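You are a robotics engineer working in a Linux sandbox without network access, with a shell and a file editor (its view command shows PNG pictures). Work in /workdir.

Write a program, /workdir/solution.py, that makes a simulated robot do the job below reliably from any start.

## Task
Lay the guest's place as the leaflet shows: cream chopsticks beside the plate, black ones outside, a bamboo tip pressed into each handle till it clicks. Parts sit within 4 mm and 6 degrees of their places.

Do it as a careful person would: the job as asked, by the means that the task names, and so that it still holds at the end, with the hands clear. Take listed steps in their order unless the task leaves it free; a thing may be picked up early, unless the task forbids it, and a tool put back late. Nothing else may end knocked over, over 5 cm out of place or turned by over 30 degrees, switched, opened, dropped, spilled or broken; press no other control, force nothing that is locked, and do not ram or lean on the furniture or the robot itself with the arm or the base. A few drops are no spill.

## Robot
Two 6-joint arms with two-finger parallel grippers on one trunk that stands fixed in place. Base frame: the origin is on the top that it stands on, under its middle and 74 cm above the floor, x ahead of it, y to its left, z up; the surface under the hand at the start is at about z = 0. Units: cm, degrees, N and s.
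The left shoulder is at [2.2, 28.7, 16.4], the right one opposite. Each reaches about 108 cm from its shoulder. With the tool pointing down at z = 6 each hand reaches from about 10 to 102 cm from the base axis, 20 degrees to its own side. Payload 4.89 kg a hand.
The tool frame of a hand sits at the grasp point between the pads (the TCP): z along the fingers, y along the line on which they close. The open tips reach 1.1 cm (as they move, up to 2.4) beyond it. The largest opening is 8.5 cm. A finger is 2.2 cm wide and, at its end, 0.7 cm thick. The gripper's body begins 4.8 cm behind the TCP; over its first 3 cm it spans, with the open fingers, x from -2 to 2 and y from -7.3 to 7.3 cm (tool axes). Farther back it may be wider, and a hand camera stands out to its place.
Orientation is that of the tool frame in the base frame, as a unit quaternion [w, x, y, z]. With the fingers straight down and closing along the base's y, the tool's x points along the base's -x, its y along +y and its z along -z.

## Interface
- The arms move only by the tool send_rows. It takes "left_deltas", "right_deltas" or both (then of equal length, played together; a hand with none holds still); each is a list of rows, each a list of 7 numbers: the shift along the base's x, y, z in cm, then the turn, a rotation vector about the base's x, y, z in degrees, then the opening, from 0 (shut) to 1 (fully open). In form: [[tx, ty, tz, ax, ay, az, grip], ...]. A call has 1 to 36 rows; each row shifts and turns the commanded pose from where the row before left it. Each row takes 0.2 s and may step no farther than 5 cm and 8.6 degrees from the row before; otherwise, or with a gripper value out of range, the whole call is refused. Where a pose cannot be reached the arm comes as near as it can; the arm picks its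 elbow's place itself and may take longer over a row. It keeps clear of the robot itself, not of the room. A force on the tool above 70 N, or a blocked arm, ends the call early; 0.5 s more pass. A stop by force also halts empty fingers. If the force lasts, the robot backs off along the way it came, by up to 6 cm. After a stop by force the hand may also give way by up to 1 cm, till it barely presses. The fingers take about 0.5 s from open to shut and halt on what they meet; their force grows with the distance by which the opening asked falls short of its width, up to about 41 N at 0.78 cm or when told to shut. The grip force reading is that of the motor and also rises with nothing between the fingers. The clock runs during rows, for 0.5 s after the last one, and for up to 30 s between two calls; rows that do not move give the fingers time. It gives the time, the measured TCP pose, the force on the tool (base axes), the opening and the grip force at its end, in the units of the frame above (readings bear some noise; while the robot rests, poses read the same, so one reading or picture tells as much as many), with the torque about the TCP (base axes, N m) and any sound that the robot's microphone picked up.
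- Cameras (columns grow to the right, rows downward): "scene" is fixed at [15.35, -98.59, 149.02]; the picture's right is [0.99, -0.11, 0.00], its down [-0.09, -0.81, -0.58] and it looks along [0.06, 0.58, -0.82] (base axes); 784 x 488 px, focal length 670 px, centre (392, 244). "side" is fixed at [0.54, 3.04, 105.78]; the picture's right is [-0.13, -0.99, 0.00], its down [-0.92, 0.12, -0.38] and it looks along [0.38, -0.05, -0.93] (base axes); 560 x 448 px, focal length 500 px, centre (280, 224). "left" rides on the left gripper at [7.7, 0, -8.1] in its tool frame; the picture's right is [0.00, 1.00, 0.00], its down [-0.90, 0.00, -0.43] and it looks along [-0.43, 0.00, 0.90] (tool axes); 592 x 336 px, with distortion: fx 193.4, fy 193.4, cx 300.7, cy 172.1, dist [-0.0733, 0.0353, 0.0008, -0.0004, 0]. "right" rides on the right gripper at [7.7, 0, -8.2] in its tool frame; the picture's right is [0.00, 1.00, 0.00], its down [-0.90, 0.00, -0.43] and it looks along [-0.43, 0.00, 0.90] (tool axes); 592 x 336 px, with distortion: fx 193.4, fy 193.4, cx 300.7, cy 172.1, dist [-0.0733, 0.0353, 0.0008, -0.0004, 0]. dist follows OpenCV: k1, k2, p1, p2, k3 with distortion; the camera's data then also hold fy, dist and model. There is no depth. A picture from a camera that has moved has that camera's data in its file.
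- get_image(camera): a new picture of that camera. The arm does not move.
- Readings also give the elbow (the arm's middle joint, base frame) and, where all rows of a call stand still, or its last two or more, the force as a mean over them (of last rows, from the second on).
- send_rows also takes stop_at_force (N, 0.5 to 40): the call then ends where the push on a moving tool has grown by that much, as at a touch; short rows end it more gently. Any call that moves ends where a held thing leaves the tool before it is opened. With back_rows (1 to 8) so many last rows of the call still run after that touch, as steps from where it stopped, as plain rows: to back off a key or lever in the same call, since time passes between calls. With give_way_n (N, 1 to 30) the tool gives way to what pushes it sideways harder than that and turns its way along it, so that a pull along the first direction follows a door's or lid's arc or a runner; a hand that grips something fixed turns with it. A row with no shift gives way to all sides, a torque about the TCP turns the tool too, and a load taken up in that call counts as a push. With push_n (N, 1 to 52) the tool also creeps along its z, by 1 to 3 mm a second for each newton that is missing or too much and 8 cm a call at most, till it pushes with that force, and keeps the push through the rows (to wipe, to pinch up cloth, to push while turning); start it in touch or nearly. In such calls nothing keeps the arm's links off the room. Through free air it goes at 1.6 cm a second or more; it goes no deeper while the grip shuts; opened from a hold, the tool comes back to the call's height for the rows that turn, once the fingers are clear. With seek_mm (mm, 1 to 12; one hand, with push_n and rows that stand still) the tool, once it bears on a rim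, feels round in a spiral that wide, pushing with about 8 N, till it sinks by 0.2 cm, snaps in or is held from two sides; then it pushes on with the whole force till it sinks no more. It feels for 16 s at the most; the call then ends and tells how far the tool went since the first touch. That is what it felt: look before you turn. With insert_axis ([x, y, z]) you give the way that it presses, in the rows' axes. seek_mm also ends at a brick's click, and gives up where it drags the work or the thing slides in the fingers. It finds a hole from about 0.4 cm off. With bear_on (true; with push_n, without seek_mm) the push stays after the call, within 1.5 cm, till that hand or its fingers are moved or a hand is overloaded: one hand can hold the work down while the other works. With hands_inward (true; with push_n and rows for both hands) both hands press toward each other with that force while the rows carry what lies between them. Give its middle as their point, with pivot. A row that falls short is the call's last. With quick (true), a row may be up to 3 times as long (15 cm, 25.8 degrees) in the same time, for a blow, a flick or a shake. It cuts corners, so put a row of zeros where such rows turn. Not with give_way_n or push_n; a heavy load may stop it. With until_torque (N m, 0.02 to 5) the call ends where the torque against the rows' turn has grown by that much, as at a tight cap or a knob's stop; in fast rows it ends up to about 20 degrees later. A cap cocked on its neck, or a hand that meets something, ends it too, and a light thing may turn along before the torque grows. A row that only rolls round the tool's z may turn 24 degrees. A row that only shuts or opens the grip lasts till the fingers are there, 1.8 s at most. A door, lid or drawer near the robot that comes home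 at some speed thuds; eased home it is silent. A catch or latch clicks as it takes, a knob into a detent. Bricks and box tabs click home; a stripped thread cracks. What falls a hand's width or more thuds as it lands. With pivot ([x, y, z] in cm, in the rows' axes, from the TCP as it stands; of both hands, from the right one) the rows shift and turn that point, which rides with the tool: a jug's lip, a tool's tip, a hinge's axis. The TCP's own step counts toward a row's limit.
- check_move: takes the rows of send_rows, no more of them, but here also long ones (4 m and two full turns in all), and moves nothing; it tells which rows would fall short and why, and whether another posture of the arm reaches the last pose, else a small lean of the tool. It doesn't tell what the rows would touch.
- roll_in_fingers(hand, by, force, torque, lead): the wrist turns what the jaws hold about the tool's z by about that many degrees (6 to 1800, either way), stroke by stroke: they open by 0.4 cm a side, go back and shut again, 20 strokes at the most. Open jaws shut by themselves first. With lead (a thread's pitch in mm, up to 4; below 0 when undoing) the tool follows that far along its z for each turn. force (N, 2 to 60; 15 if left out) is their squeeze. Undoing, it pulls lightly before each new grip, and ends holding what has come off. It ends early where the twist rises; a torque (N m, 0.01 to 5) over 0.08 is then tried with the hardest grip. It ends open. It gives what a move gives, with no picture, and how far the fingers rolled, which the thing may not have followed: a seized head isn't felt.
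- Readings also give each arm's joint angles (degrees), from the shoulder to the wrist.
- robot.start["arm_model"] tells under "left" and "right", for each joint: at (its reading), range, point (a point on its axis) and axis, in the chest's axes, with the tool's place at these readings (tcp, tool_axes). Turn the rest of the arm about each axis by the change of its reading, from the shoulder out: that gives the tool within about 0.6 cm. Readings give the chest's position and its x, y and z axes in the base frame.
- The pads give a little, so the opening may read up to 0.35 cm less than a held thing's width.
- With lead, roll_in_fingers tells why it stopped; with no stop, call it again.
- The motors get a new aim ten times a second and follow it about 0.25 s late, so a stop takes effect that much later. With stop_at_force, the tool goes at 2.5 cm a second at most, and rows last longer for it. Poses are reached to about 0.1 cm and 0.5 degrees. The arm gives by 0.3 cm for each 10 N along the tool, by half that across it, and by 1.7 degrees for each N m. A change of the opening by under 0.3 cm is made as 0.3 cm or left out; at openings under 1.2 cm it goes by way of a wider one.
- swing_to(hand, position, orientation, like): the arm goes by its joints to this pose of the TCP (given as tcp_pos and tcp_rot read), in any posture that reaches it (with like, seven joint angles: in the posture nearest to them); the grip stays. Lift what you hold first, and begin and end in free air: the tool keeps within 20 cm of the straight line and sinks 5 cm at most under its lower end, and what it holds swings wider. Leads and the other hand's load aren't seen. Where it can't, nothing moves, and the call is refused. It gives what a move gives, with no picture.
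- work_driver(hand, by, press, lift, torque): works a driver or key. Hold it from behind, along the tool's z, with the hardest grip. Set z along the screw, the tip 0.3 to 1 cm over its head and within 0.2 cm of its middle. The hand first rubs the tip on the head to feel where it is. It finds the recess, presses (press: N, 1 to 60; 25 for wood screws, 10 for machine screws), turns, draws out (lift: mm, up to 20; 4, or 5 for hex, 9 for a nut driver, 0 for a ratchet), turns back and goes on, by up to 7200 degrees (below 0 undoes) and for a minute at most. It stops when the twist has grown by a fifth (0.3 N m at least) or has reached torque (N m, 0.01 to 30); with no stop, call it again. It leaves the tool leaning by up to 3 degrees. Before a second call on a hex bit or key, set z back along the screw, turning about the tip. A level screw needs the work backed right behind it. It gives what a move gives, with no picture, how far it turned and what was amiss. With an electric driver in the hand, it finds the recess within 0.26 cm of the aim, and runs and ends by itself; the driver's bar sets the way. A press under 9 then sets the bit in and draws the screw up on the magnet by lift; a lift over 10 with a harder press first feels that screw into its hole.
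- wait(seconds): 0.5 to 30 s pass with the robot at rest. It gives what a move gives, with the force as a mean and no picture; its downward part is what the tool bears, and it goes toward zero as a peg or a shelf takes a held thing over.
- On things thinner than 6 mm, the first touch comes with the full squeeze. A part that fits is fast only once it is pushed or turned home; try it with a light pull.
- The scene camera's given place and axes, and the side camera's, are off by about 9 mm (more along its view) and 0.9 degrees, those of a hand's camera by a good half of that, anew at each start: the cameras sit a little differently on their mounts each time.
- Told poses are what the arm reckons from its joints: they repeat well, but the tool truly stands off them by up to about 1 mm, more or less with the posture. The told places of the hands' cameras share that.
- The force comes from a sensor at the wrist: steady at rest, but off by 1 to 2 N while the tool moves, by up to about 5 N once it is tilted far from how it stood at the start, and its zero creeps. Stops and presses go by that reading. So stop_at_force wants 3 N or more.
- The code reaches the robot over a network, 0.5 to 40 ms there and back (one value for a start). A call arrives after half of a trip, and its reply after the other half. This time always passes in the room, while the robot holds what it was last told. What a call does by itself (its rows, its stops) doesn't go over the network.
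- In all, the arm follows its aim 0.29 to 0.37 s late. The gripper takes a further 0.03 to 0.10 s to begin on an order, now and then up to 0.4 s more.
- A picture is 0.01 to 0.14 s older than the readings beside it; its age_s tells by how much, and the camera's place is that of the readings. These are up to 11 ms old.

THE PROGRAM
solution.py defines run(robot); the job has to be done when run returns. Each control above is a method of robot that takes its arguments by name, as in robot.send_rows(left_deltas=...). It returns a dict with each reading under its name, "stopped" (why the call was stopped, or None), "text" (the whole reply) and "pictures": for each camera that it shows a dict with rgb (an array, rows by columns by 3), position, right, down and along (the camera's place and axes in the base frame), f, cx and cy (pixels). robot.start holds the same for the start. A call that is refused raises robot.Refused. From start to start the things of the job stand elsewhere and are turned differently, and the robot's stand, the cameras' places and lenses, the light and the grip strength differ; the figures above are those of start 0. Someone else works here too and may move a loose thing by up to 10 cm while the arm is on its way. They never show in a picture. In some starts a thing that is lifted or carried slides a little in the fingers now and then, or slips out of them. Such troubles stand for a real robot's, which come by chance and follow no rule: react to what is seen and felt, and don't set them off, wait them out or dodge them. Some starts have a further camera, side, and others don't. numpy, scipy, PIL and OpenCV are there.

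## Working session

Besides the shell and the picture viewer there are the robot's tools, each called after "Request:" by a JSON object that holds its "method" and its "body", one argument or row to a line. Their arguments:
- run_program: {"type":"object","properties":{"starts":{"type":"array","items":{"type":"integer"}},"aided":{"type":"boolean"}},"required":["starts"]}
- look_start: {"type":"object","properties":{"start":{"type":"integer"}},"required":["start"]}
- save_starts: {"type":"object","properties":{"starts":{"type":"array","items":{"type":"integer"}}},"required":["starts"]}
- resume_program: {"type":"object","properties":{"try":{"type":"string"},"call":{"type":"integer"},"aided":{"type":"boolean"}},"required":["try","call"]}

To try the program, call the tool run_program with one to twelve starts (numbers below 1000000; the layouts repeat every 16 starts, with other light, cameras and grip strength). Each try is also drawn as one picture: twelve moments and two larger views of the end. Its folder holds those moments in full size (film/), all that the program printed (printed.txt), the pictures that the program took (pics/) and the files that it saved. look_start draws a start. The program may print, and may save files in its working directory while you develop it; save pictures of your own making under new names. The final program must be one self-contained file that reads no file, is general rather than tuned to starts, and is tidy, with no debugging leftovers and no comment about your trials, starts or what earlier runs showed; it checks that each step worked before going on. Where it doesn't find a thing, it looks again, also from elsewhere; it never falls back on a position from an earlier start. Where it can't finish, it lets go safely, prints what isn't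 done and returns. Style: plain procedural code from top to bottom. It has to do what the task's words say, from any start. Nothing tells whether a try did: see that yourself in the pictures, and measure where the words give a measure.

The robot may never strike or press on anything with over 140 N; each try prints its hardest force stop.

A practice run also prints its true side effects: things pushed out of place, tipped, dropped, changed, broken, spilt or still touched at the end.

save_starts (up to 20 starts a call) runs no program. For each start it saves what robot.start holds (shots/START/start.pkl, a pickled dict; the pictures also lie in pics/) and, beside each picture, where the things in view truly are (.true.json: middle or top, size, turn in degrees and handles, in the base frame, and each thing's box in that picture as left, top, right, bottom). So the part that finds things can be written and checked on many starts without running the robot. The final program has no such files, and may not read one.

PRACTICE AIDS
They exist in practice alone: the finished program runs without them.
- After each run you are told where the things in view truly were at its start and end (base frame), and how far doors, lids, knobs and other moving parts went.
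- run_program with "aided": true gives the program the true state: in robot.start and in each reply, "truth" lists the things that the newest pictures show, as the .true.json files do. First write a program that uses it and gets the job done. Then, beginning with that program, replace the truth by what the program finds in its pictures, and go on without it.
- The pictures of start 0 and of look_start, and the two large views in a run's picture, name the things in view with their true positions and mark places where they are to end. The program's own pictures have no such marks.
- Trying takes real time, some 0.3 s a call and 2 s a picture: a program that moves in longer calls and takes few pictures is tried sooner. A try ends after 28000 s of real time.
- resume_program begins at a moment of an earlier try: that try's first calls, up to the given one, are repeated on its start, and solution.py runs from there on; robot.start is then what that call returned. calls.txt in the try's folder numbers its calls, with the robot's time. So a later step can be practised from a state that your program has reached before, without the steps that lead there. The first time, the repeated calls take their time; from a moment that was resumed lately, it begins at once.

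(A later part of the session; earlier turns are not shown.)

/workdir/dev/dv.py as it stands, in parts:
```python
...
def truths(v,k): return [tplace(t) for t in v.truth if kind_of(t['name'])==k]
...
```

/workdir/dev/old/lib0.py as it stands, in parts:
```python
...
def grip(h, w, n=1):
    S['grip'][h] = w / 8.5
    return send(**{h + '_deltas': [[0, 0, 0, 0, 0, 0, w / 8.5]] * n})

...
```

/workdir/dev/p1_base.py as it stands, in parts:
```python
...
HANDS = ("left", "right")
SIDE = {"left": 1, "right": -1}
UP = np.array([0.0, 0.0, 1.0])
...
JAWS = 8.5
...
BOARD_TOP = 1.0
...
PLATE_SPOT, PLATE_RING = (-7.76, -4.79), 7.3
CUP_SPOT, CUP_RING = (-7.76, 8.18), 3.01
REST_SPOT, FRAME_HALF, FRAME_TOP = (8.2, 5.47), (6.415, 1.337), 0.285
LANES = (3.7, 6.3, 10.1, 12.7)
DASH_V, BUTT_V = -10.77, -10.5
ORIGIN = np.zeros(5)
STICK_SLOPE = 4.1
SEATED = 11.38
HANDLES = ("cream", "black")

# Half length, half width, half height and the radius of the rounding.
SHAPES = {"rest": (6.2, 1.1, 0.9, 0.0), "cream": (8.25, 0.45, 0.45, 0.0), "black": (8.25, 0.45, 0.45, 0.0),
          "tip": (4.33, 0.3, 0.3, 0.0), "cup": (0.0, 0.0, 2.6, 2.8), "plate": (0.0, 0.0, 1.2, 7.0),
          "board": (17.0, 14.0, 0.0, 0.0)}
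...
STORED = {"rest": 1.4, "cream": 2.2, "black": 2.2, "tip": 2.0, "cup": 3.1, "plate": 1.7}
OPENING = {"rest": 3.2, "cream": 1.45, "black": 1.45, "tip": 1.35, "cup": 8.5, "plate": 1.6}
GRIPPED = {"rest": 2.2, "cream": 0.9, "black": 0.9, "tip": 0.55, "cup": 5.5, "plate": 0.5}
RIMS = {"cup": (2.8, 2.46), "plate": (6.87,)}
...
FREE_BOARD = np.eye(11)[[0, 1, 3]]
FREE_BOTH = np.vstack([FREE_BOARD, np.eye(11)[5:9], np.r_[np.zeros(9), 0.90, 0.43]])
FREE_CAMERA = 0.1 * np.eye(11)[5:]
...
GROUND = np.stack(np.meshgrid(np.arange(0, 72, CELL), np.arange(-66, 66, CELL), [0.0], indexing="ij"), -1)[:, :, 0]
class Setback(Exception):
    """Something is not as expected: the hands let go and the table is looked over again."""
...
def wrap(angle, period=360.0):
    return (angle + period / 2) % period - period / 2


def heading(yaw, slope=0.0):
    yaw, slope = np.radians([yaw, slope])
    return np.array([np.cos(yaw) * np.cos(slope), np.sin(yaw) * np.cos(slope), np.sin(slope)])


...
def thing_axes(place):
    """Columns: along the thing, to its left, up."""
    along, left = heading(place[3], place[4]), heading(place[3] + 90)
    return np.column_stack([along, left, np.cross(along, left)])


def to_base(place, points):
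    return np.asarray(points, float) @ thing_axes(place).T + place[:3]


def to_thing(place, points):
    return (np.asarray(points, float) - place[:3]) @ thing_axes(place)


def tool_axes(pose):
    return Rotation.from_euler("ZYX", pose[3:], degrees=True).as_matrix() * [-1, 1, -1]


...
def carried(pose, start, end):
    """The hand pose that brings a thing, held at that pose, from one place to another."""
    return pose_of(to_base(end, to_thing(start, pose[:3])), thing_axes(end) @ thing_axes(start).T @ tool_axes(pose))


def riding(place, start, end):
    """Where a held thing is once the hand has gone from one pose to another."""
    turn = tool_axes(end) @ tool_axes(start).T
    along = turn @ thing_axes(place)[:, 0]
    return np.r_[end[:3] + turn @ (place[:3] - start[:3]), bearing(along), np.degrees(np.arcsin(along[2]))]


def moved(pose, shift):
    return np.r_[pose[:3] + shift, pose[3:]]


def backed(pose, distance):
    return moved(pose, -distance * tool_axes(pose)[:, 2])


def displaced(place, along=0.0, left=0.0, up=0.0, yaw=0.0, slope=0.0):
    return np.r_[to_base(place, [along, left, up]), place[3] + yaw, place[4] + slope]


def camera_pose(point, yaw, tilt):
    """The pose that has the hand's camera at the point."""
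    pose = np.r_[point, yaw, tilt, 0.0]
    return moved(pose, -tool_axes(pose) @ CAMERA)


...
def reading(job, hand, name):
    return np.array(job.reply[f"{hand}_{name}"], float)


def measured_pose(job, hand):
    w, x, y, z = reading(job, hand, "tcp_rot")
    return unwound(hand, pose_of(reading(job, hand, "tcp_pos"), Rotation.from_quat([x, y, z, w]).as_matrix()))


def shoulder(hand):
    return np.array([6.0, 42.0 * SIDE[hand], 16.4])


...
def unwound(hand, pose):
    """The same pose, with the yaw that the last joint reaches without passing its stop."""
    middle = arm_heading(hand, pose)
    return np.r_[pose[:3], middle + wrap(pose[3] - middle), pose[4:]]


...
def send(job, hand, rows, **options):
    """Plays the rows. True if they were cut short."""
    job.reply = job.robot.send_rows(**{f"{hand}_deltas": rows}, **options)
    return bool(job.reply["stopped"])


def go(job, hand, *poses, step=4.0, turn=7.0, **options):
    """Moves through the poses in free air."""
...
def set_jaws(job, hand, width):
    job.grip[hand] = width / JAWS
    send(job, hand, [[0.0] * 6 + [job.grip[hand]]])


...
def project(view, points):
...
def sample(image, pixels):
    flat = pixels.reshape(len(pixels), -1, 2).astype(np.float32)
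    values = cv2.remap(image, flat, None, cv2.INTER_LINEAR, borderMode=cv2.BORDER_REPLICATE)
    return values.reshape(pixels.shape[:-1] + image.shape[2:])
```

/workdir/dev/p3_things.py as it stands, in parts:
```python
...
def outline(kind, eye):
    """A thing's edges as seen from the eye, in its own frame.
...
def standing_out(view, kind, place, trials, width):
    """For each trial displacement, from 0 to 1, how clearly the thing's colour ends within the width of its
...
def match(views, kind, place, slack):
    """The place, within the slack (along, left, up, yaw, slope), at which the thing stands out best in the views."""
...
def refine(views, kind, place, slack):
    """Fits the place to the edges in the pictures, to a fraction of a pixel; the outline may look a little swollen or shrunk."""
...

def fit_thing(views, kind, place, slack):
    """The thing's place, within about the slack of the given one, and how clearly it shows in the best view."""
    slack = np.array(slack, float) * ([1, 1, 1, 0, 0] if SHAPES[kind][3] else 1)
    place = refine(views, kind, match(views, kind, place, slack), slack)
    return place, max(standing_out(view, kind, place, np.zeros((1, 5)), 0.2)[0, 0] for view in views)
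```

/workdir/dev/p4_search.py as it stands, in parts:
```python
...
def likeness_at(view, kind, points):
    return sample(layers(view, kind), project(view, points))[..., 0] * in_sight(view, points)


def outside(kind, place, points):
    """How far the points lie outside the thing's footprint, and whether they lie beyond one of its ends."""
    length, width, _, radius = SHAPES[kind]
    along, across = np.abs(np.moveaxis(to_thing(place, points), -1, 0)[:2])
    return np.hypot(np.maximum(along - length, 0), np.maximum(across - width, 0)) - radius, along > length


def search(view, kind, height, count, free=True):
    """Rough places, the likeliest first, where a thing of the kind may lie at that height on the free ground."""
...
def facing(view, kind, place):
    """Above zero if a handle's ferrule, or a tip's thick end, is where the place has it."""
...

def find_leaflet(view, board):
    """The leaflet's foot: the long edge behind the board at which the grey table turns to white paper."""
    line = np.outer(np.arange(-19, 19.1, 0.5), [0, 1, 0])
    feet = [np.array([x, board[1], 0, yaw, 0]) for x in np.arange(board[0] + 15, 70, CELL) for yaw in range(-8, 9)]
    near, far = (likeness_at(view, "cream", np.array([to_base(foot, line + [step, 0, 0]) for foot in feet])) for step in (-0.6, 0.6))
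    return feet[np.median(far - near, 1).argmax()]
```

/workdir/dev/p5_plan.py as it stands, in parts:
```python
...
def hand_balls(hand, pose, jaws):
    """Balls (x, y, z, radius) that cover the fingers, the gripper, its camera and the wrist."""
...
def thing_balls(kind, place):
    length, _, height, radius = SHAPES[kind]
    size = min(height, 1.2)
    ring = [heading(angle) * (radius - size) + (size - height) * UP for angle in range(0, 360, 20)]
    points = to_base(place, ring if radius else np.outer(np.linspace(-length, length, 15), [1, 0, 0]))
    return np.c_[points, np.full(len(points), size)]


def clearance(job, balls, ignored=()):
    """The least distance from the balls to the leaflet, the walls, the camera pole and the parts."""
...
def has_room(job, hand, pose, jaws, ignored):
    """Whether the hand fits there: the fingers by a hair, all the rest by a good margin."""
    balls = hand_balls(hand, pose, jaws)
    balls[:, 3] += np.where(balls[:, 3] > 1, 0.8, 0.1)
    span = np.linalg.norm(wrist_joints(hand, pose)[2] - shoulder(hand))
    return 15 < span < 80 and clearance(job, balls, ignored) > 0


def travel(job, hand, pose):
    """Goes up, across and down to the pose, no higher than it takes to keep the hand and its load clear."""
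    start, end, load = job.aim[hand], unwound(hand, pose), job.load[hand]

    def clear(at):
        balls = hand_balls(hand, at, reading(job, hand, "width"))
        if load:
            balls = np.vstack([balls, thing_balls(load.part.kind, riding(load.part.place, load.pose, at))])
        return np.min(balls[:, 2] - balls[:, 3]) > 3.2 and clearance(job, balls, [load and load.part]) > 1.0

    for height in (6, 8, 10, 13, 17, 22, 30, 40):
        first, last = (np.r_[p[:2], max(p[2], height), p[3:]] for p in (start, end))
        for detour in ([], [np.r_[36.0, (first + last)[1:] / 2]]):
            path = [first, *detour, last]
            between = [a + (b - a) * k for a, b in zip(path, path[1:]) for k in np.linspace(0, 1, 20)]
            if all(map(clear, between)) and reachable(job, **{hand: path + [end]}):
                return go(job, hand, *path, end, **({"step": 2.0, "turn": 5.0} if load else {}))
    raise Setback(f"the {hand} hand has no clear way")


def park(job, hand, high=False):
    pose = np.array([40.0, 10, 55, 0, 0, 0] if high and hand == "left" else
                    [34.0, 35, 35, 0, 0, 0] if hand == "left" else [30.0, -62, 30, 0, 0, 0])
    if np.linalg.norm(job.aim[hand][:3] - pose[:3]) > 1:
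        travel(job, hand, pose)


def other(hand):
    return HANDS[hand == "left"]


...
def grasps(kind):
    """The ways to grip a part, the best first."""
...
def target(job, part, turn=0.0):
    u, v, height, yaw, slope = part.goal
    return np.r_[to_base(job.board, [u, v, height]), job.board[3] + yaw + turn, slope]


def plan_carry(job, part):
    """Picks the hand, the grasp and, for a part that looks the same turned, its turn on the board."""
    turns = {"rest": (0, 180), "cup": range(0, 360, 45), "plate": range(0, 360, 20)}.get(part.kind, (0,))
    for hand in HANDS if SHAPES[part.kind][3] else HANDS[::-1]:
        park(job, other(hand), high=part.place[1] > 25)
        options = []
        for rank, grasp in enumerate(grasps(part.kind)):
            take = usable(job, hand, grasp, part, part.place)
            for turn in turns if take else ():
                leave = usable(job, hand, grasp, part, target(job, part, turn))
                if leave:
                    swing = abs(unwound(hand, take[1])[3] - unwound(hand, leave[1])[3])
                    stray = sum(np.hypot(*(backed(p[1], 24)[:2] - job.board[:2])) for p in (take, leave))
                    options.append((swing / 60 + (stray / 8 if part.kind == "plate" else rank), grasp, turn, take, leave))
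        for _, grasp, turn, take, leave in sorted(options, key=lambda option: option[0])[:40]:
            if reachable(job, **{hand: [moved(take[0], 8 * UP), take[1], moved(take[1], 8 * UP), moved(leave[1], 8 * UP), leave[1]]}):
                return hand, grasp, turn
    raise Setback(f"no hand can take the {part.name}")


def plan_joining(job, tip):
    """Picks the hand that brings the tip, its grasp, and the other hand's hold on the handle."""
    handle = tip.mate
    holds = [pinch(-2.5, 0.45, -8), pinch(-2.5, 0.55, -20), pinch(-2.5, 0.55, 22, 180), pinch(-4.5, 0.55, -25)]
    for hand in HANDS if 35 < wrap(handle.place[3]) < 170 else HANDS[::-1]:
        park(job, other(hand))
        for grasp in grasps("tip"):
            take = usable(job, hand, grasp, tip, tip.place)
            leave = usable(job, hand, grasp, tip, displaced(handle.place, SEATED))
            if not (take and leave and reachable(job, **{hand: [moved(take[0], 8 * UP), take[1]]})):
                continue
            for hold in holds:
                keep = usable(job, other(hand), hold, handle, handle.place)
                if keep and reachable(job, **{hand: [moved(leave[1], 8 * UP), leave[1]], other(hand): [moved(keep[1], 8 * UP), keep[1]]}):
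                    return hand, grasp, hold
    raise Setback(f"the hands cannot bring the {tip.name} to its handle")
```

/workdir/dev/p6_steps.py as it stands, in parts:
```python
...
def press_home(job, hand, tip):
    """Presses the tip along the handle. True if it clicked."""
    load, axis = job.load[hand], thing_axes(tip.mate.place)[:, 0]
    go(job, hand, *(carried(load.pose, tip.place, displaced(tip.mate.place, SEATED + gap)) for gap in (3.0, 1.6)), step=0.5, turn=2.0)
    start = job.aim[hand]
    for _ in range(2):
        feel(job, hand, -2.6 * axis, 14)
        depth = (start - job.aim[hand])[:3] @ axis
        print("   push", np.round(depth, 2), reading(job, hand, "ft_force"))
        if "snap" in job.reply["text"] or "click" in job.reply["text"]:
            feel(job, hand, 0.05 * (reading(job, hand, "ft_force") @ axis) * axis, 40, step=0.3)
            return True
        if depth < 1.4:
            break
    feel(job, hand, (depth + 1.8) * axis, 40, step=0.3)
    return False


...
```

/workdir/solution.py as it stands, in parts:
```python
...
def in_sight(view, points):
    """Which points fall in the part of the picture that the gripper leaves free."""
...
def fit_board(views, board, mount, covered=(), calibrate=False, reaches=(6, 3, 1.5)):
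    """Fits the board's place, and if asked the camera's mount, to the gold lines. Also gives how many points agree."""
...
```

View /workdir/view/a.png

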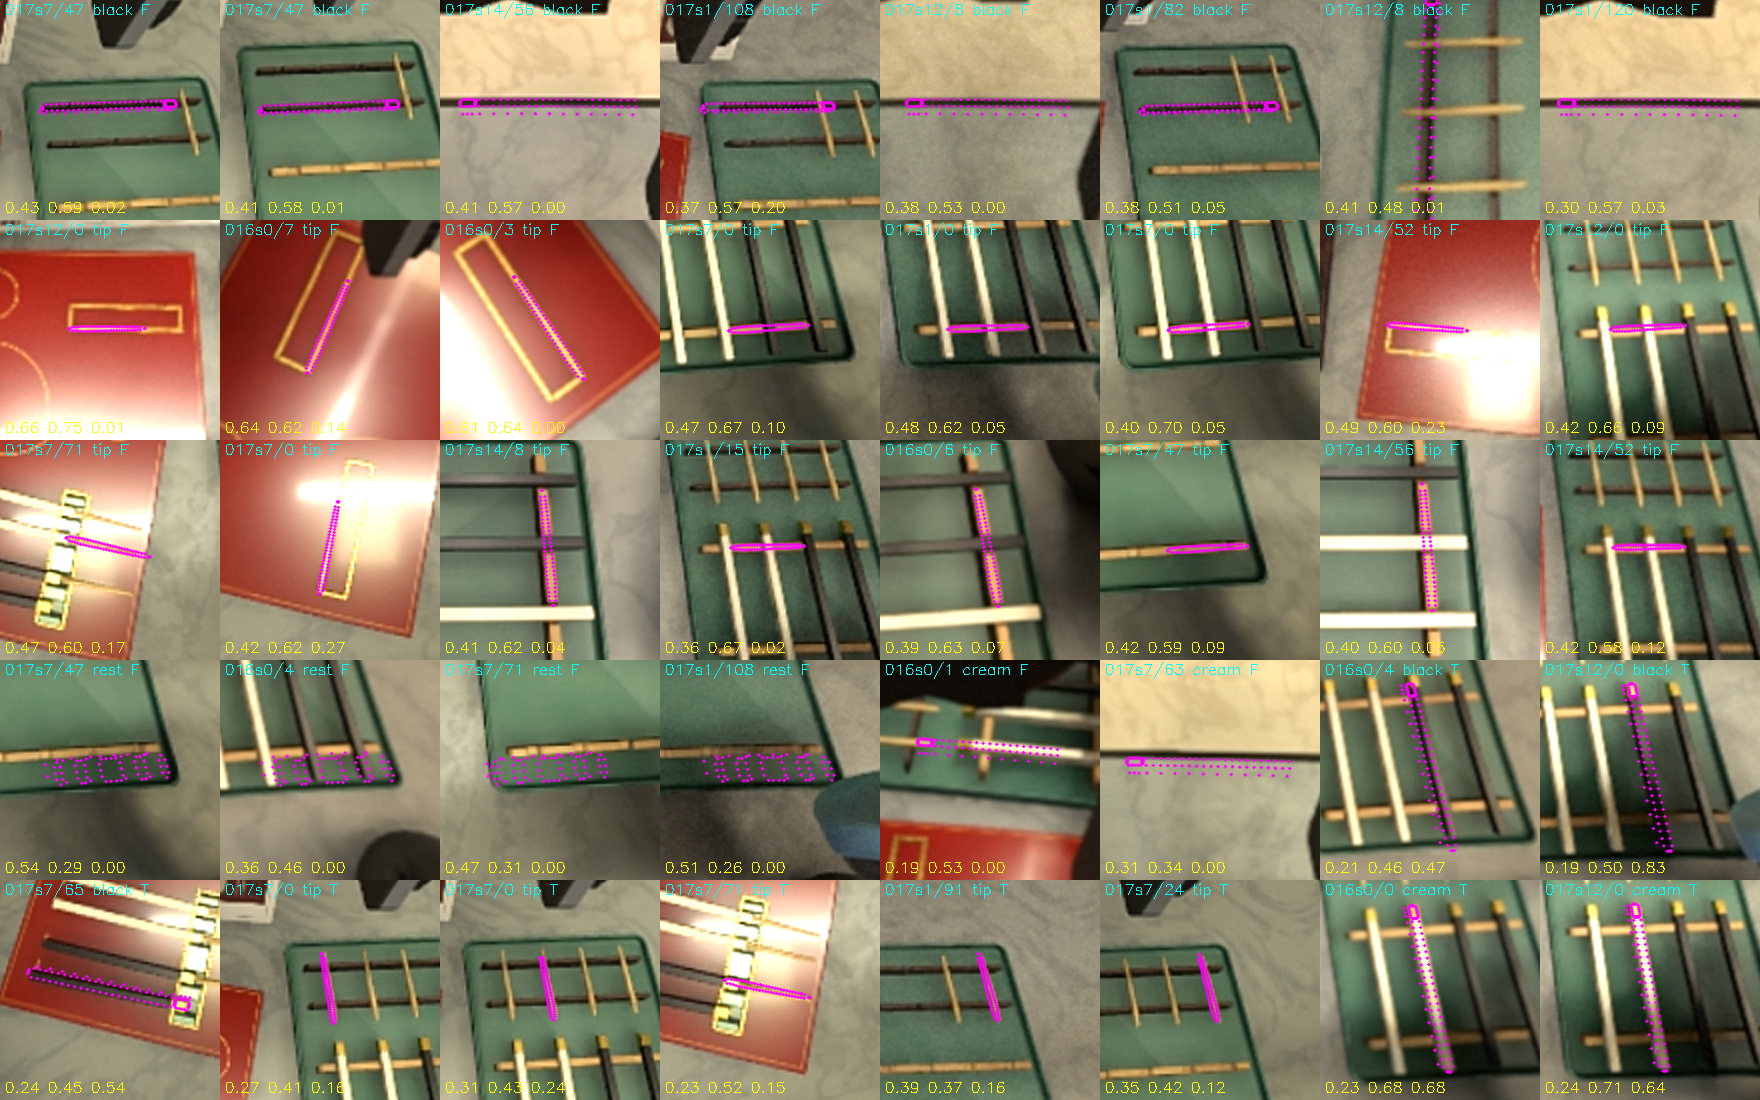

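```bash
cd /workdir/dev; python3 - <<'E'
s=open('p3_things.py').read()
a=s.index('def fit_thing(')
s=s[:a]+'''def clarity(view, kind, place):
    """How clearly the thing shows there, by its colour and its edges: 0.6 to 1.5 if it does."""
    return standing_out(view, kind, place, np.zeros((1, 5)), 0.18).sum()


def fit_thing(views, kind, place, slack):
    """The thing's place, within about the slack (along, left, up, yaw, slope) of the given one."""
    slack = np.array(slack, float)
    if kind in RIMS:
        slack[1], slack[3:] = slack[0], 0
    return refine(views, kind, match(views, kind, place, slack), slack)
'''
open('p3_things.py','w').write(s)

s=open('p4_search.py').read()
a=s.index('def find_leaflet(')
s=s[:a]+'''def evidence(views, kind, place):
    """How surely the thing is there, by the two best views: it must show clearly and not run on past its ends."""
    length, _, height, _ = SHAPES[kind]
    beyond = [to_base(place, [(end * (length + x), 0, height) for x in np.linspace(0.4, 2.0, 9)]) for end in (-1, 1)]
    scores = []
    for view in views:
        if in_sight(view, to_base(place, outline(kind, to_thing(place, view.at))[0])).mean() > 0.85:
            running_on = max(likeness_at(view, kind, points).mean() for points in beyond) if length else 0.0
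            ferrule = min(facing(view, kind, place) - 0.3, 0.0) if kind in HANDLES else 0.0
            scores.append(clarity(view, kind, place) - running_on + 1.5 * ferrule)
    return np.mean(sorted(scores)[-2:]) if scores else 0.0


def pointed(views, kind, place, slack):
    """Fits a thing that may lie either way round."""
    fits = [fit_thing(views, kind, np.r_[place[:3], place[3] + turn, place[4] * (1 - turn / 90)], slack)
            for turn in ((0, 180) if kind in (*HANDLES, "tip") else (0,))]
    return max(fits, key=lambda fit: sum(facing(view, kind, fit) for view in views))


def showing(views, place):
    """The three nearest views that have the place in sight."""
    return sorted((view for view in views if in_sight(view, place[None, :3])[0]), key=lambda view: np.linalg.norm(view.at - place[:3]))[:3]


def find_things(views, kind, count, free):
    """The places of up to that many things of the kind on the free ground, as the views together show them."""
    rough, found = [], []
    for view in views:
        for place in search(view, kind, STORED[kind], 3 * count + 2, free):
            place = pointed([view], kind, place, (1.5, 0.6, 0, 4, 0))
            rough.append((evidence([view], kind, place), place))
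    for score, place in sorted(rough, key=lambda entry: -entry[0])[:6 * count]:
        near = showing(views, place)
        if score > 0.45 and near and all(outside(kind, known, place[None, :3])[0][0] > 1.0 for _, known in found):
            place = pointed(near, kind, place, (1.5, 1.2, 1.8, 4, 8))
            if all(outside(kind, known, place[None, :3])[0][0] > 0.3 for _, known in found):
                found.append((evidence(near, kind, place), place))
    return [place for score, place in sorted(found, key=lambda entry: -entry[0])[:count] if score > 0.6]


def table_grey(views, board):
    """The colour of the table round the board."""
    ring = to_base(board, [(u, v, -BOARD_TOP) for u in range(-20, 21) for v in range(-17, 18) if abs(u) > 18 or abs(v) > 15])
    return np.median(np.vstack([sample(view.rgb, project(view, ring))[in_sight(view, ring)] for view in views]), 0)


'''+s[a:]
open('p4_search.py','w').write(s)

s=open('p5_plan.py').read()
a=s.index('def travel('); b=s.index('def park(')
s=s[:a]+'''def way_to(job, hand, pose):
    """A path up, across and down to the pose, no higher than it takes to keep the hand and its load clear."""
    start, end, load = job.aim[hand], unwound(hand, pose), job.load[hand]

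    def clear(at):
        balls = hand_balls(hand, at, reading(job, hand, "width"))
        if load:
            balls = np.vstack([balls, thing_balls(load.part.kind, riding(load.part.place, load.pose, at))])
        return np.min(balls[:, 2] - balls[:, 3]) > 3.2 and clearance(job, balls, [load.part, load.part.mate] if load else []) > 1.0

    for height in (6, 8, 10, 13, 17, 22, 30, 40):
        upright = [moved(p, max(height - p[2], 0) * UP) for p in (start, end)]
        slanted = [backed(p, max(height - p[2], 0) / -tool_axes(p)[2, 2]) for p in (start, end)]
        middle = np.r_[36.0, (upright[0] + upright[1])[1:] / 2]
        for path in (upright, [upright[0], middle, upright[1]], slanted):
            between = [a + (b - a) * k for a, b in zip(path, path[1:]) for k in np.linspace(0, 1, 20)]
            if all(map(clear, between)) and reachable(job, **{hand: path + [end]}):
                return path + [end]
    return None


def travel(job, hand, *poses):
    """Goes to the first of the poses to which there is a clear way."""
    for pose in poses:
        path = way_to(job, hand, pose)
        if path:
            return go(job, hand, *path, **({"step": 2.0, "turn": 5.0} if job.load[hand] else {}))
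    raise Setback(f"the {hand} hand has no clear way")


def look_from(job, hand, poses):
    """A view from the first of the poses that the hand can get to."""
    travel(job, hand, *(pose for pose in poses if has_room(job, hand, pose, reading(job, hand, "width"), [])))
    return look(job, hand)


'''+s[b:]
s=s.replace('''        park(job, other(hand), high=part.place[1] > 25)
''','''        park(job, other(hand), high=part.place[1] > 25)
        set_jaws(job, hand, OPENING[part.kind])
''')
s=s.replace("[moved(take[0], 8 * UP), take[1], moved(take[1], 8 * UP), moved(leave[1], 8 * UP), leave[1]]","[backed(take[1], 10), take[1], moved(take[1], 2 * UP), moved(leave[1], 8 * UP), leave[1]]")
s=s.replace('''        park(job, other(hand))
        for grasp in grasps("tip"):''','''        park(job, other(hand))
        set_jaws(job, hand, OPENING["tip"])
        set_jaws(job, other(hand), OPENING[handle.kind])
        for grasp in grasps("tip"):''')
open('p5_plan.py','w').write(s)

s=open('p1_base.py').read()
s=s.replace('''    job.reply = job.robot.send_rows(**{f"{hand}_deltas": rows}, **options)
    return bool(job.reply["stopped"])''','''    try:
        job.reply = job.robot.send_rows(**{f"{hand}_deltas": rows}, **options)
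    except job.robot.Refused as refusal:
        raise Setback(f"a move of the {hand} hand was refused") from refusal
    return bool(job.reply["stopped"])''')
s=s.replace('''    job.grip[hand] = width / JAWS
    send(job, hand, [[0.0] * 6 + [job.grip[hand]]])''','''    if job.grip[hand] != width / JAWS:
        job.grip[hand] = width / JAWS
        send(job, hand, [[0.0] * 6 + [job.grip[hand]]])''')
s=s.replace('''SEATED = 11.38
''','''SEATED = 11.38
LIFT = 0.3
TOLERANCE = 0.28
''')
open('p1_base.py','w').write(s)
E
cat > p6_survey.py <<'E'


# ---------------------------------------------------------------- looking the table over

def sight(views, kind, place, slack):
    """The place of a part that should be about there."""
    place = fit_thing(views, kind, place, slack)
    if max(clarity(view, kind, place) for view in views) < 0.5:
        raise Setback(f"no {kind} part is where one was expected")
    return place


def sight_board(job, view):
    board, _, count = fit_board([view], job.board, job.mount[view.hand], job.covered, FREE_BOARD)
    if count < 25 or np.hypot(*(board - job.board)[:2]) > 1.0:
        raise Setback("the board has moved")
    job.board = board


def error(job, part, place):
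    """How far a part at this place is from where it belongs; a turn counts by how far it shifts the ends."""
    goal = target(job, part)
    turn = wrap(place[3] - goal[3], 180 if part.kind == "rest" else 360)
    return max(np.hypot(*(place - goal)[:2]), abs(np.radians(turn)) * SHAPES[part.kind][0] / 2)


def inspect(job, hand, part):
    """Looks down on a part that has been laid and measures it against the board."""
    yaws = sorted(part.place[3] + np.arange(0, 360, 90 if part.kind in RIMS else 180), key=lambda yaw: abs(wrap(yaw - job.aim[hand][3])))
    view = look_from(job, hand, [camera_pose(part.place[:3] + 21 * UP - 2 * heading(yaw), yaw, tilt) for tilt in (15, 0) for yaw in yaws])
    sight_board(job, view)
    part.place = sight([view], part.kind, part.place, (2.5, 1.0, 0, 5, 0))
    if part.mate and part.mate.clicked:
        part.mate.place = displaced(part.place, SEATED)
    return error(job, part, part.place)


def find_board(job, hand):
    """Finds the board from high up. Its gold lines tell which side is the guest's; later it is taken not to have turned about."""
    for x, y, yaw in ((30, 0, 0), (26, 10, -30), (26, -10, 30)):
        view = look_from(job, hand, [camera_pose([x, y, 46], yaw, tilt) for tilt in (8, 0)])
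        for rough in search(view, "board", BOARD_TOP, 1):
            fits = [fit_board([view], displaced(rough, yaw=turn), job.mount[hand], job.covered, FREE_BOTH, (8, 4, 2, 1.5)) for turn in (0, 180)]
            board, _, count = max(fits, key=lambda fit: -abs(wrap(fit[0][3] - job.board[3])) if job.covered else fit[2])
            if count > 60:
                job.board = fit_board([view], np.r_[rough[:3], board[3:]], job.mount[hand], job.covered, FREE_BOARD)[0]
                return view
    raise Setback("the board is not to be seen")


def calibrate(job, hand):
    """Turns the hand about its axis above the board, which shows just how the camera sits on it."""
    views = [look_from(job, hand, [np.r_[job.board[:2], 15, yaw * SIDE[hand], 0, 0]]) for yaw in (-90, 0, 90)]
    board, mount, count = fit_board(views, job.board, np.zeros(6), (), FREE_BOTH, (12, 8, 5, 3, 1.5))
    if count < 350:
        raise Setback(f"the {hand} camera does not see the board's lines")
    job.board, job.mount[hand], job.grey[hand] = board, mount, table_grey(views, board)


def note_fixtures(job, view):
    """What the hands must keep off: the leaning leaflet, the wall on the left, and the camera pole with its clamp."""
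    leaflet = displaced(find_leaflet(view, job.board), slope=63)
    job.fixtures = [(displaced(leaflet, 14.8), (15, 28, 0.1, 0)), (np.array([30, job.board[1] + 106, 0, 0, 0]), (100, 50, 100, 0)),
                    (np.array([3.0, 0, 5, 0, 0]), (9, 5, 6, 0)), (ORIGIN, (0, 0, 100, 5))]
    job.table = to_thing(np.r_[leaflet[:4], 0], GROUND)[..., 0] < -0.5


def settled(job, part, place):
    """The place, at the exact height and slope of the part's tray or of its place on the board if it is near those."""
    goal = target(job, part)
    for height, slope in ([(goal[2], goal[4])] if error(job, part, place) < 1.0 else []) + [(STORED[part.kind], 0.0)]:
        if abs(place[2] - height) < 0.35 and abs(place[4] - slope) < 3:
            return np.r_[place[:2], height, place[3], slope]
    return place


def find_parts(job, views):
    """Looks for each part where it was last seen, and for the others all over the table. True if all are found."""
    loose = [part for part in job.parts if not part.clicked]
    for part in loose:
        last, part.place = target(job, part) if part.done else part.place, None
        near = [] if last is None else showing(views, last)
        if near:
            place = fit_thing(near, part.kind, last, (1.5, 0.8, 1.0, 4, 6))
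            if evidence(near, part.kind, place) > 0.5:
                part.place = settled(job, part, place)
    for kind in ("plate", "cup", "rest", *HANDLES, "tip"):
        for part in job.parts:
            if part.clicked:
                part.place = None if part.mate.place is None else displaced(part.mate.place, SEATED)
        missing = [part for part in loose if part.kind == kind and part.place is None]
        taken = [outside(part.kind, part.place, GROUND)[0] > 0.6 for part in job.parts if part.kind == kind and part.place is not None]
        places = find_things(views, kind, len(missing), np.all([job.table, *taken], 0)) if missing else []
        for part, place in zip(missing, sorted(places, key=lambda place: np.hypot(*(place - job.board)[:2]))):
            part.place = settled(job, part, place)
    return all(part.place is not None for part in job.parts)


def survey(job):
    """Finds the board and all parts, from further places if need be, and notes which parts lie as they should."""
    for forward, shift, height in ((2, 0, 30), (-7, 7, 26), (7, -6, 33)):
        views = []
        for hand in HANDS:
            park(job, other(hand))
            set_jaws(job, hand, JAWS)
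            if not job.mount[hand].any():
                if hand == "left":
                    find_board(job, hand)
                calibrate(job, hand)
            if hand == "left":
                overview = find_board(job, hand)
                if not job.fixtures:
                    note_fixtures(job, overview)
            for out in (-4, 12, 27, 40):
                point = np.array([job.board[0] + forward, job.board[1] + (out + shift) * SIDE[hand], height])
                views.append(look_from(job, hand, [camera_pose(point + back, 90 * SIDE[hand], 8) for back in ([0, 0, 0], [0, -8 * SIDE[hand], 2])]))
        if find_parts(job, views):
            break
    else:
        raise Setback("not found: " + ", ".join(part.name for part in job.parts if part.place is None))
    for part in job.parts:
        if part.kind == "tip":
            part.done = part.clicked and part.mate.done
        else:
            off = error(job, part, part.place) if part.place[2] == target(job, part)[2] else np.inf
            part.done = off < 1.0 and inspect(job, "right", part) < TOLERANCE
E
git mv 2>/dev/null; rm p6_steps.py; cat > p7_steps.py <<'E'


# ---------------------------------------------------------------- taking and laying

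def holds(job, hand, part):
    return abs(reading(job, hand, "width") - GRIPPED[part.kind]) < 0.3


def take(job, hand, part, grasp):
    """Looks at the part from close by, grips it and checks the grip."""
    travel(job, hand, backed(carried(grasp, ORIGIN, part.place), 4.5))
    part.place = sight([look(job, hand)], part.kind, part.place, (2.5, 1.0, 0, 5, 0))
    pose = carried(grasp, ORIGIN, part.place)
    go(job, hand, backed(pose, 4.0))
    if feel(job, hand, (pose - job.aim[hand])[:3], 5.0, step=0.2):
        short = np.linalg.norm((pose - job.aim[hand])[:3])
        go(job, hand, backed(job.aim[hand], 0.25 if short < 1.2 else 3.0), step=0.3)
        if short >= 1.2:
            raise Setback(f"something is in the way to the {part.name}")
    job.load[hand] = SimpleNamespace(part=part, pose=measured_pose(job, hand), home=job.aim[hand])
    set_jaws(job, hand, 0.0)
    if not holds(job, hand, part):
        raise Setback(f"the fingers did not get the {part.name}")


def sight_load(job, hand, views, slack):
    """Sees how the part sits in the fingers now."""
    load, pose = job.load[hand], measured_pose(job, hand)
    if not holds(job, hand, load.part):
        raise Setback(f"the {load.part.name} has slipped")
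    load.part.place, load.pose = sight(views, load.part.kind, riding(load.part.place, load.pose, pose), slack), pose


def release(job, hand):
    """Opens the fingers and draws them off the part."""
    load, job.load[hand] = job.load[hand], None
    load.part.place = riding(load.part.place, load.pose, measured_pose(job, hand))
    set_jaws(job, hand, OPENING[load.part.kind])
    go(job, hand, backed(job.aim[hand], 4.5), step=0.7)


def set_down(job, hand, part, turn=0.0):
    """Lines the held part up above its place and lowers it till it stands; the rest has to sink into its frame."""
    load = job.load[hand]
    for _ in range(4):
        view = look(job, hand)
        sight_board(job, view)
        sight_load(job, hand, [view], (2.5, 0.3, 0.8 * (part.kind in RIMS), 0.5, 0))
        goal = target(job, part, turn)
        pose = carried(load.pose, part.place, goal)
        go(job, hand, np.r_[pose[:2], job.aim[hand][2], pose[3:]], step=0.5, turn=2.0)
        feel(job, hand, (pose[2] - 0.7 - job.aim[hand][2]) * UP, 3.0)
        if part.kind != "rest" or job.aim[hand][2] - pose[2] < 0.22:
            release(job, hand)
            part.place[[2, 4]] = goal[[2, 4]]
            job.covered.add(part.kind)
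            return
        go(job, hand, moved(job.aim[hand], 1.5 * UP), step=0.5)
    raise Setback(f"the {part.name} does not settle in its place")


def lay(job, part):
    for tolerance in (0.18, 0.22, TOLERANCE, TOLERANCE):
        hand, grasp, turn = plan_carry(job, part)
        take(job, hand, part, grasp)
        go(job, hand, moved(job.aim[hand], 2 * UP), step=0.5)
        above = moved(carried(job.load[hand].pose, part.place, target(job, part, turn)), 2 * UP)
        if error(job, part, part.place) > 1.5 or abs(wrap(above[3] - job.aim[hand][3])) > 10:
            travel(job, hand, above)
        set_down(job, hand, part, turn)
        if inspect(job, hand, part) < tolerance:
            return
    raise Setback(f"the {part.name} does not stay in its place")


# ---------------------------------------------------------------- joining

def look_from_aside(job, hand, handle):
    """A view of the handle's mouth from the side, which shows how high the other hand holds the tip."""
    near = np.sign(to_thing(handle.place, shoulder(hand))[1])
    points = [to_base(handle.place, [along, 13 * side, 14]) for along in (0, -4, -8) for side in (near, -near)]
    poses = [camera_pose(point, handle.place[3], -10) for point in points]
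    return look_from(job, hand, [pose for pose in poses if reachable(job, **{hand: [moved(pose, 5 * UP), pose]})])


def press_home(job, hand, tip, rise):
    """Presses the tip along the handle, aiming that much above its mouth. True if it clicked; if not, draws it back."""
    load, axis = job.load[hand], thing_axes(tip.mate.place)[:, 0]
    go(job, hand, *(carried(load.pose, tip.place, displaced(tip.mate.place, SEATED + gap, up=rise)) for gap in (3.0, 1.6)), step=0.5, turn=2.0)
    start = job.aim[hand]
    for _ in range(2):
        feel(job, hand, -2.6 * axis, 14)
        depth = (start - job.aim[hand])[:3] @ axis
        if "snap" in job.reply["text"] or "click" in job.reply["text"]:
            feel(job, hand, 0.05 * (reading(job, hand, "ft_force") @ axis) * axis, 40, step=0.3)
            return True
        if not 1.4 < depth < 2.5:
            break
    feel(job, hand, (depth + 1.8) * axis, 40, step=0.3)
    return False


def join(job, tip):
    """One hand holds the handle just clear of the rest while the other presses the tip into it."""
    handle = tip.mate
    hand, grasp, hold = plan_joining(job, tip)
    helper = other(hand)
    take(job, hand, tip, grasp)
    go(job, hand, moved(job.aim[hand], 2 * UP), step=0.5)
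    travel(job, hand, carried(job.load[hand].pose, tip.place, displaced(handle.place, SEATED + 3.4, up=0.8)))
    for rise in (0.0, 0.0, -0.15, 0.15):
        aside = look_from_aside(job, helper, handle)
        take(job, helper, handle, hold)
        go(job, helper, moved(job.aim[helper], LIFT * UP), step=0.1)
        view = look(job, hand)
        sight_board(job, view)
        for each in (view, aside):
            fit_board([each], job.board, job.mount[each.hand], job.covered, FREE_CAMERA)
        sight_load(job, hand, [view, aside], (1.5, 0.3, 1.0, 0, 7))
        mouth = riding(handle.place, job.load[helper].pose, measured_pose(job, helper))
        tip.clicked = press_home(job, hand, tip, sight([view], handle.kind, mouth, (0.8, 0.5, 0, 1.5, 0)), rise)
        if tip.clicked:
            release(job, hand)
        set_down(job, helper, handle)
        if tip.clicked:
            park(job, helper)
            return None if inspect(job, hand, handle) < 0.22 else lay(job, handle)
    raise Setback(f"the {tip.name} does not click home")


def let_go(job):
    """Puts down what the hands hold, where it came from if they can get there, and lifts them."""
    for hand in sorted(HANDS, key=lambda hand: not (job.load[hand] and job.load[hand].part.kind == "tip")):
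        load = job.load[hand]
        if load and holds(job, hand, load.part):
            if np.hypot(*(job.aim[hand] - load.home)[:2]) > 1.0:
                path = way_to(job, hand, moved(load.home, 2 * UP))
                if path:
                    go(job, hand, *path, step=2.0, turn=5.0)
            feel(job, hand, min(load.home[2] - 1.0 - job.aim[hand][2], -0.3) * UP, 3.0)
        if load:
            release(job, hand)
    for hand in HANDS:
        if job.aim[hand][2] < 14:
            go(job, hand, backed(job.aim[hand], 14 - job.aim[hand][2]), step=2.0)


# ---------------------------------------------------------------- the job

def new_part(name, kind, goal, mate=None):
    return SimpleNamespace(name=name, kind=kind, goal=goal, mate=mate, place=None, clicked=False, done=False)


def list_parts():
    """The parts in the leaflet's order, each with its place on the board."""
    handles = [new_part(f"{kind} handle {k + 1}", kind, (u, BUTT_V + 8.3, 1.04, 90, STICK_SLOPE))
               for k, (kind, u) in enumerate(zip(("cream", "cream", "black", "black"), LANES))]
    tips = [new_part(f"tip {k + 1}", "tip", (u, BUTT_V + 8.3 + SEATED, 1.85, 90, STICK_SLOPE), handles[k])
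            for k, u in enumerate(LANES)]
    for tip in tips:
        tip.mate.mate = tip
    return [new_part("chopstick rest", "rest", (*REST_SPOT, 0.9, 0, 0)), *handles, *tips,
            new_part("cup", "cup", (*CUP_SPOT, 2.6, 0, 0)), new_part("plate", "plate", (*PLATE_SPOT, 1.2, 0, 0))]


def work(job):
    """Looks the table over and does what is still to do. True if there was nothing."""
    let_go(job)
    survey(job)
    undone = [part for part in job.parts if not part.done]
    for part in undone:
        if not part.clicked:
            (join if part.kind == "tip" else lay)(job, part)
        part.done = True
    return not undone


def run(robot):
    job = SimpleNamespace(robot=robot, reply=robot.start, parts=list_parts(), board=None, covered=set(), fixtures=[], table=None,
                          aim={}, grip=dict.fromkeys(HANDS, 1.0), load=dict.fromkeys(HANDS),
                          mount=dict.fromkeys(HANDS, np.zeros(6)), grey=dict.fromkeys(HANDS, np.full(3, 110.0)))
    for hand in HANDS:
        job.aim[hand] = measured_pose(job, hand)
    for hand in HANDS:
        raised = np.r_[job.aim[hand][:2], max(job.aim[hand][2], 35.0), job.aim[hand][3:]]
        go(job, hand, raised, np.r_[38.0, raised[1:]])
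    for _ in range(ROUNDS):
        try:
            if work(job):
                break
        except Setback as setback:
            print(f"Setback: {setback}.")
    try:
        let_go(job)
        for hand in HANDS:
            park(job, hand)
    except Setback as setback:
        print(f"Setback: {setback}.")
    undone = [part.name for part in job.parts if not part.done]
    print("Not done: " + ", ".join(undone) + "." if undone else "The place is laid.")
E
python3 - <<'E'
s=open('/workdir/dev/p7_steps.py').read()
s=s.replace('def press_home(job, hand, tip, rise):\n    """Presses the tip along the handle, aiming that much above its mouth. True','def press_home(job, hand, tip, handle_place, rise):\n    """Presses the tip along the handle, aiming that much above its mouth. True')
s=s.replace("thing_axes(tip.mate.place)[:, 0]","thing_axes(handle_place)[:, 0]").replace("displaced(tip.mate.place, SEATED + gap, up=rise)","displaced(handle_place, SEATED + gap, up=rise)").replace("mouth = riding","lifted = riding").replace("handle.kind, mouth,","handle.kind, lifted,")
open('/workdir/dev/p7_steps.py','w').write(s)
s=open('/workdir/dev/p1_base.py').read()
s=s.replace("TOLERANCE = 0.28\n","TOLERANCE = 0.28\nROUNDS = 10\n")
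open('/workdir/dev/p1_base.py','w').write(s)
E
cat > dbg.py <<'E'


# ======== debugging wrappers (development only)
import pickle, sys, time, traceback, builtins
np.set_printoptions(precision=2, suppress=True, linewidth=220)
_LOG = open('log.txt', 'w', buffering=1)
def log(*a): builtins.print(*a, file=_LOG)
def print(*a): log('!!', *a); builtins.print(*a)
def kind_of(name):
    for k, n in (('cream', 'cream'), ('black', 'black'), ('tip', 'bamboo'), ('rest', 'k rest'), ('plate', 'plate'), ('cup', 'cup'), ('board', 'board')):
        if n in name: return k
def tplace(t):
    k = kind_of(t['name']); c = list(t['centre'])
    if k in ('cream', 'black', 'tip'): return np.array(c + [t['yaw'] + 90, 90 - t['tilt']], float)
    if k == 'board': c[2] = 1.0
    return np.array(c + [t['yaw'], t['tilt']], float)
class Spy:
    def __init__(s, robot): s.r = robot; s.last = {}; s.n = {}
    def __getattr__(s, name):
        f = getattr(s.r, name)
        if name not in ('get_image', 'send_rows', 'check_move', 'wait'): return f
        def g(**k):
            s.n[name] = s.n.get(name, 0) + 1
            s.last[name] = r = f(**k); return r
        return g
_look, _send, _run, _reachable, _sight, _go, _inspect, _survey, _feel = look, send, run, reachable, sight, go, inspect, survey, feel
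_N = [0]; _JOB = [None]; STOP_AFTER_SURVEY = False
def _stack(n=4):
    f = sys._getframe(2); names = []
    while f and len(names) < n:
        if not f.f_code.co_name.startswith(('<', '_', 'wrapped')) and f.f_code.co_name not in ('run', 'look_from', 'work') and f.f_code.co_name not in names: names.append(f.f_code.co_name)
        f = f.f_back
    return names
def look(job, hand):
    _JOB[0] = job
    v = _look(job, hand)
    v.truth = job.robot.last['get_image'].get('truth') or []
    if _N[0] == 0: log('get_image keys', list(job.robot.last['get_image']))
    d = {a: b for a, b in vars(v).items() if a != 'layers'}
    d['rgb'] = v.rgb.astype(np.uint8); d['aim'] = job.aim[hand]; d['by'] = _stack(3)
    d['board'] = job.board; d['mount'] = dict(job.mount); d['t'] = job.reply.get('t'); d['covered'] = set(job.covered)
    d['parts'] = [(p.name, p.kind, p.place) for p in job.parts]; d['pose'] = measured_pose(job, hand)
    d['load'] = {h: l and (l.part.name, l.part.kind, riding(l.part.place, l.pose, measured_pose(job, h))) for h, l in job.load.items()}
    pickle.dump(d, open(f'v{_N[0]:03d}.pkl', 'wb')); log(f'  [v{_N[0]:03d} {hand} {" ".join(d["by"])} call {sum(job.robot.n.values())}]'); _N[0] += 1
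    return v
def _terr(truth, kind, place):
    ts = [tplace(t) for t in truth if kind_of(t['name']) == kind]
    if not ts: return None
    t = min(ts, key=lambda t: np.linalg.norm(t[:3] - place[:3]))
    if kind in RIMS: return np.r_[place[:3] - t[:3], t[4]]
    return np.r_[to_thing(t, place[:3]), wrap(place[3] - t[3], 180 if kind == 'rest' else 360), place[4] - t[4]]
def sight(views, kind, place, slack):
    try: f = _sight(views, kind, place, slack)
    except Setback:
        log('     sight FAILED', kind, 'exp-truth', _terr(views[0].truth, kind, place)); raise
    log('     sight', kind, 'moved', np.r_[to_thing(place, f[:3]), f[3:] - place[3:]], 'err', _terr(views[0].truth, kind, f), 'clar', np.array([clarity(v, kind, f) for v in views]))
    return f
def inspect(job, hand, part):
    e = _inspect(job, hand, part); truth = job.robot.last['get_image'].get('truth') or []
    b = [tplace(t) for t in truth if kind_of(t['name']) == 'board']
    log('     inspect', part.name, round(e, 2), to_thing(job.board, part.place[:3])[:2] - part.goal[:2], 'board err', (job.board - b[0])[[0, 1]] if b else None)
    return e
def survey(job):
    t = time.process_time(); log('== survey t', job.reply['t']); truth = {}
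    n0 = _N[0]
    try: _survey(job)
    finally:
        for k in range(n0, _N[0]):
            for x in pickle.load(open(f'v{k:03d}.pkl', 'rb'))['truth']: truth[x['name'], tuple(x['centre'])] = x
        log('   board', job.board, 'mount', job.mount, 'cpu', round(time.process_time() - t), 'leaf', job.fixtures and job.fixtures[0][0])
        for p in job.parts: log('   stock', p.name, p.place, p.done, None if p.place is None else _terr(list(truth.values()), p.kind, p.place))
    if STOP_AFTER_SURVEY: raise SystemError('stop')
def send(job, hand, rows, **o):
    s = _send(job, hand, rows, **o)
    extra = [l for l in job.reply['text'].split('\n') if not l.startswith(('t:', 'left_', 'right_', 'chest', 'left joints', 'right joints', 'truth'))]
    if extra: log('  >>', job.reply['t'], hand, ' '.join(_stack()[1:]), ':', ' | '.join(extra).replace("the force on the tool changed by as much as was asked; the commanded pose now lies on the row's line, as far along as the tool got", 'touch')[:300], reading(job, hand, 'ft_force'), reading(job, hand, 'width'))
    return s
def go(job, hand, *poses, **o):
    try: _go(job, hand, *poses, **o)
    finally:
        miss = measured_pose(job, hand) - unwound(hand, poses[-1])
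        if np.abs(miss[:3]).max() > 0.06 or np.abs(miss[3:]).max() > 0.4: log('     miss', hand, _stack(2), miss)
def feel(job, hand, shift, force, **o):
    a = job.aim[hand]; r = _feel(job, hand, shift, force, **o); d = (job.aim[hand] - a)[:3]; n = np.linalg.norm(shift) + 1e-9
    log('     feel', hand, _stack(1), 'asked %.2f went %.2f' % (n, d @ shift / n), 'aside', d - shift * (d @ shift) / n / n, r, reading(job, hand, 'ft_force'))
    return r
def reachable(job, **paths):
    r = _reachable(job, **paths)
    if not r: log('   unreach', _stack(2), {h: np.round(p[-1]) for h, p in paths.items()}, job.robot.last['check_move']['text'].replace('\n', ' ')[:110])
    return r
def _traced(name):
    f = globals()[name]
    def wrapped(job, part, *a):
        if name in ('lay', 'join'): log('==', name, part.name, part.place, 't', job.reply['t'])
        r = f(job, part, *a)
        if name.startswith('plan'): log('   plan', r)
        return r
    globals()[name] = wrapped
for _name in ('lay', 'join', 'plan_carry', 'plan_joining'): _traced(_name)
def _verdict(job):
    truth = job.robot.get_image(camera='scene').get('truth') or []
    for k in range(_N[0] - 1, -1, -1):
        have = {}
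        for t in truth: have[t['name']] = have.get(t['name'], 0) + 1
        older = pickle.load(open(f'v{k:03d}.pkl', 'rb'))['truth']
        truth += [t for t in older if t['name'] not in have]
    b = [tplace(t) for t in truth if kind_of(t['name']) == 'board']
    if not b: return
    b = np.r_[b[0][:3], job.board[3], 0]; out = []
    for p in job.parts:
        ts = [to_thing(b, tplace(t)[:3]) - p.goal[:3] for t in truth if kind_of(t['name']) == p.kind]
        out.append(min((np.linalg.norm(t) for t in ts), default=99)); log('final', p.name, min(ts, key=np.linalg.norm) if ts else None)
    print('errors', np.array(out))
def run(robot):
    spy = Spy(robot); t = time.time()
    try: _run(spy)
    except Exception: print(traceback.format_exc()[-600:])
    if not STOP_AFTER_SURVEY: _verdict(_JOB[0])
    print('calls', spy.n, 'real', round(time.time() - t), 'cpu', round(time.process_time()))
E
cat > mk.sh <<'E'
#!/bin/bash
cd /workdir/dev
case $1 in
 dbg) cat p[0-9]_*.py dbg.py > ../solution.py;;
 survey) cat p[0-9]_*.py dbg.py > ../solution.py; echo "STOP_AFTER_SURVEY = True" >> ../solution.py;;
 final) cat p[0-9]_*.py > ../solution.py;;
esac
python3 -m pyflakes ../solution.py 2>/dev/null; python3 -c "import ast;ast.parse(open('/workdir/solution.py').read())"; wc -l ../solution.py
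E
./mk.sh dbg; python3 - <<'E'
from ds import *
vs=load('017_start1'); t0=time.time()
views=[vs[i] for i in (0,4,8,1,5,7)]
for k,n in (('plate',1),('cup',1),('rest',1),('cream',2),('black',2),('tip',4)):
    for p in find_things(views,k,n,GROUND[...,0]<54):
        t=min([t for v in views for t in truths(v,k)],key=lambda t:np.linalg.norm(t[:3]-p[:3]))
        print(k,p-t,round(evidence(showing(views,p),k,p),2))
    print(time.time()-t0)
E
```

```text
1185 ../solution.py
plate [-0.05 -0.06 -0.31 97.    0.  ] 1.1
1.1780133247375488
cup [ 0.    0.05  0.01 97.    0.  ] 1.39
3.298102617263794
rest [  0.02   0.02  -0.18 179.95   0.02] 1.05
6.2750513553619385
cream [-0.12 -0.14 -0.18 -0.5   0.27] 1.19
cream [-0.1  -0.12 -0.32 -0.49  0.8 ] 1.17
12.988565921783447
19.768758058547974
tip [-0.1  -0.08  0.07 -0.06 -0.04] 1.22
tip [-0.18 -0.05  0.12  0.11 -0.46] 1.22
tip [-0.12 -0.07  0.08 -0.58 -1.39] 1.2
tip [-0.15  0.    0.18 -0.53 -0.54] 1.15
29.071372747421265
```

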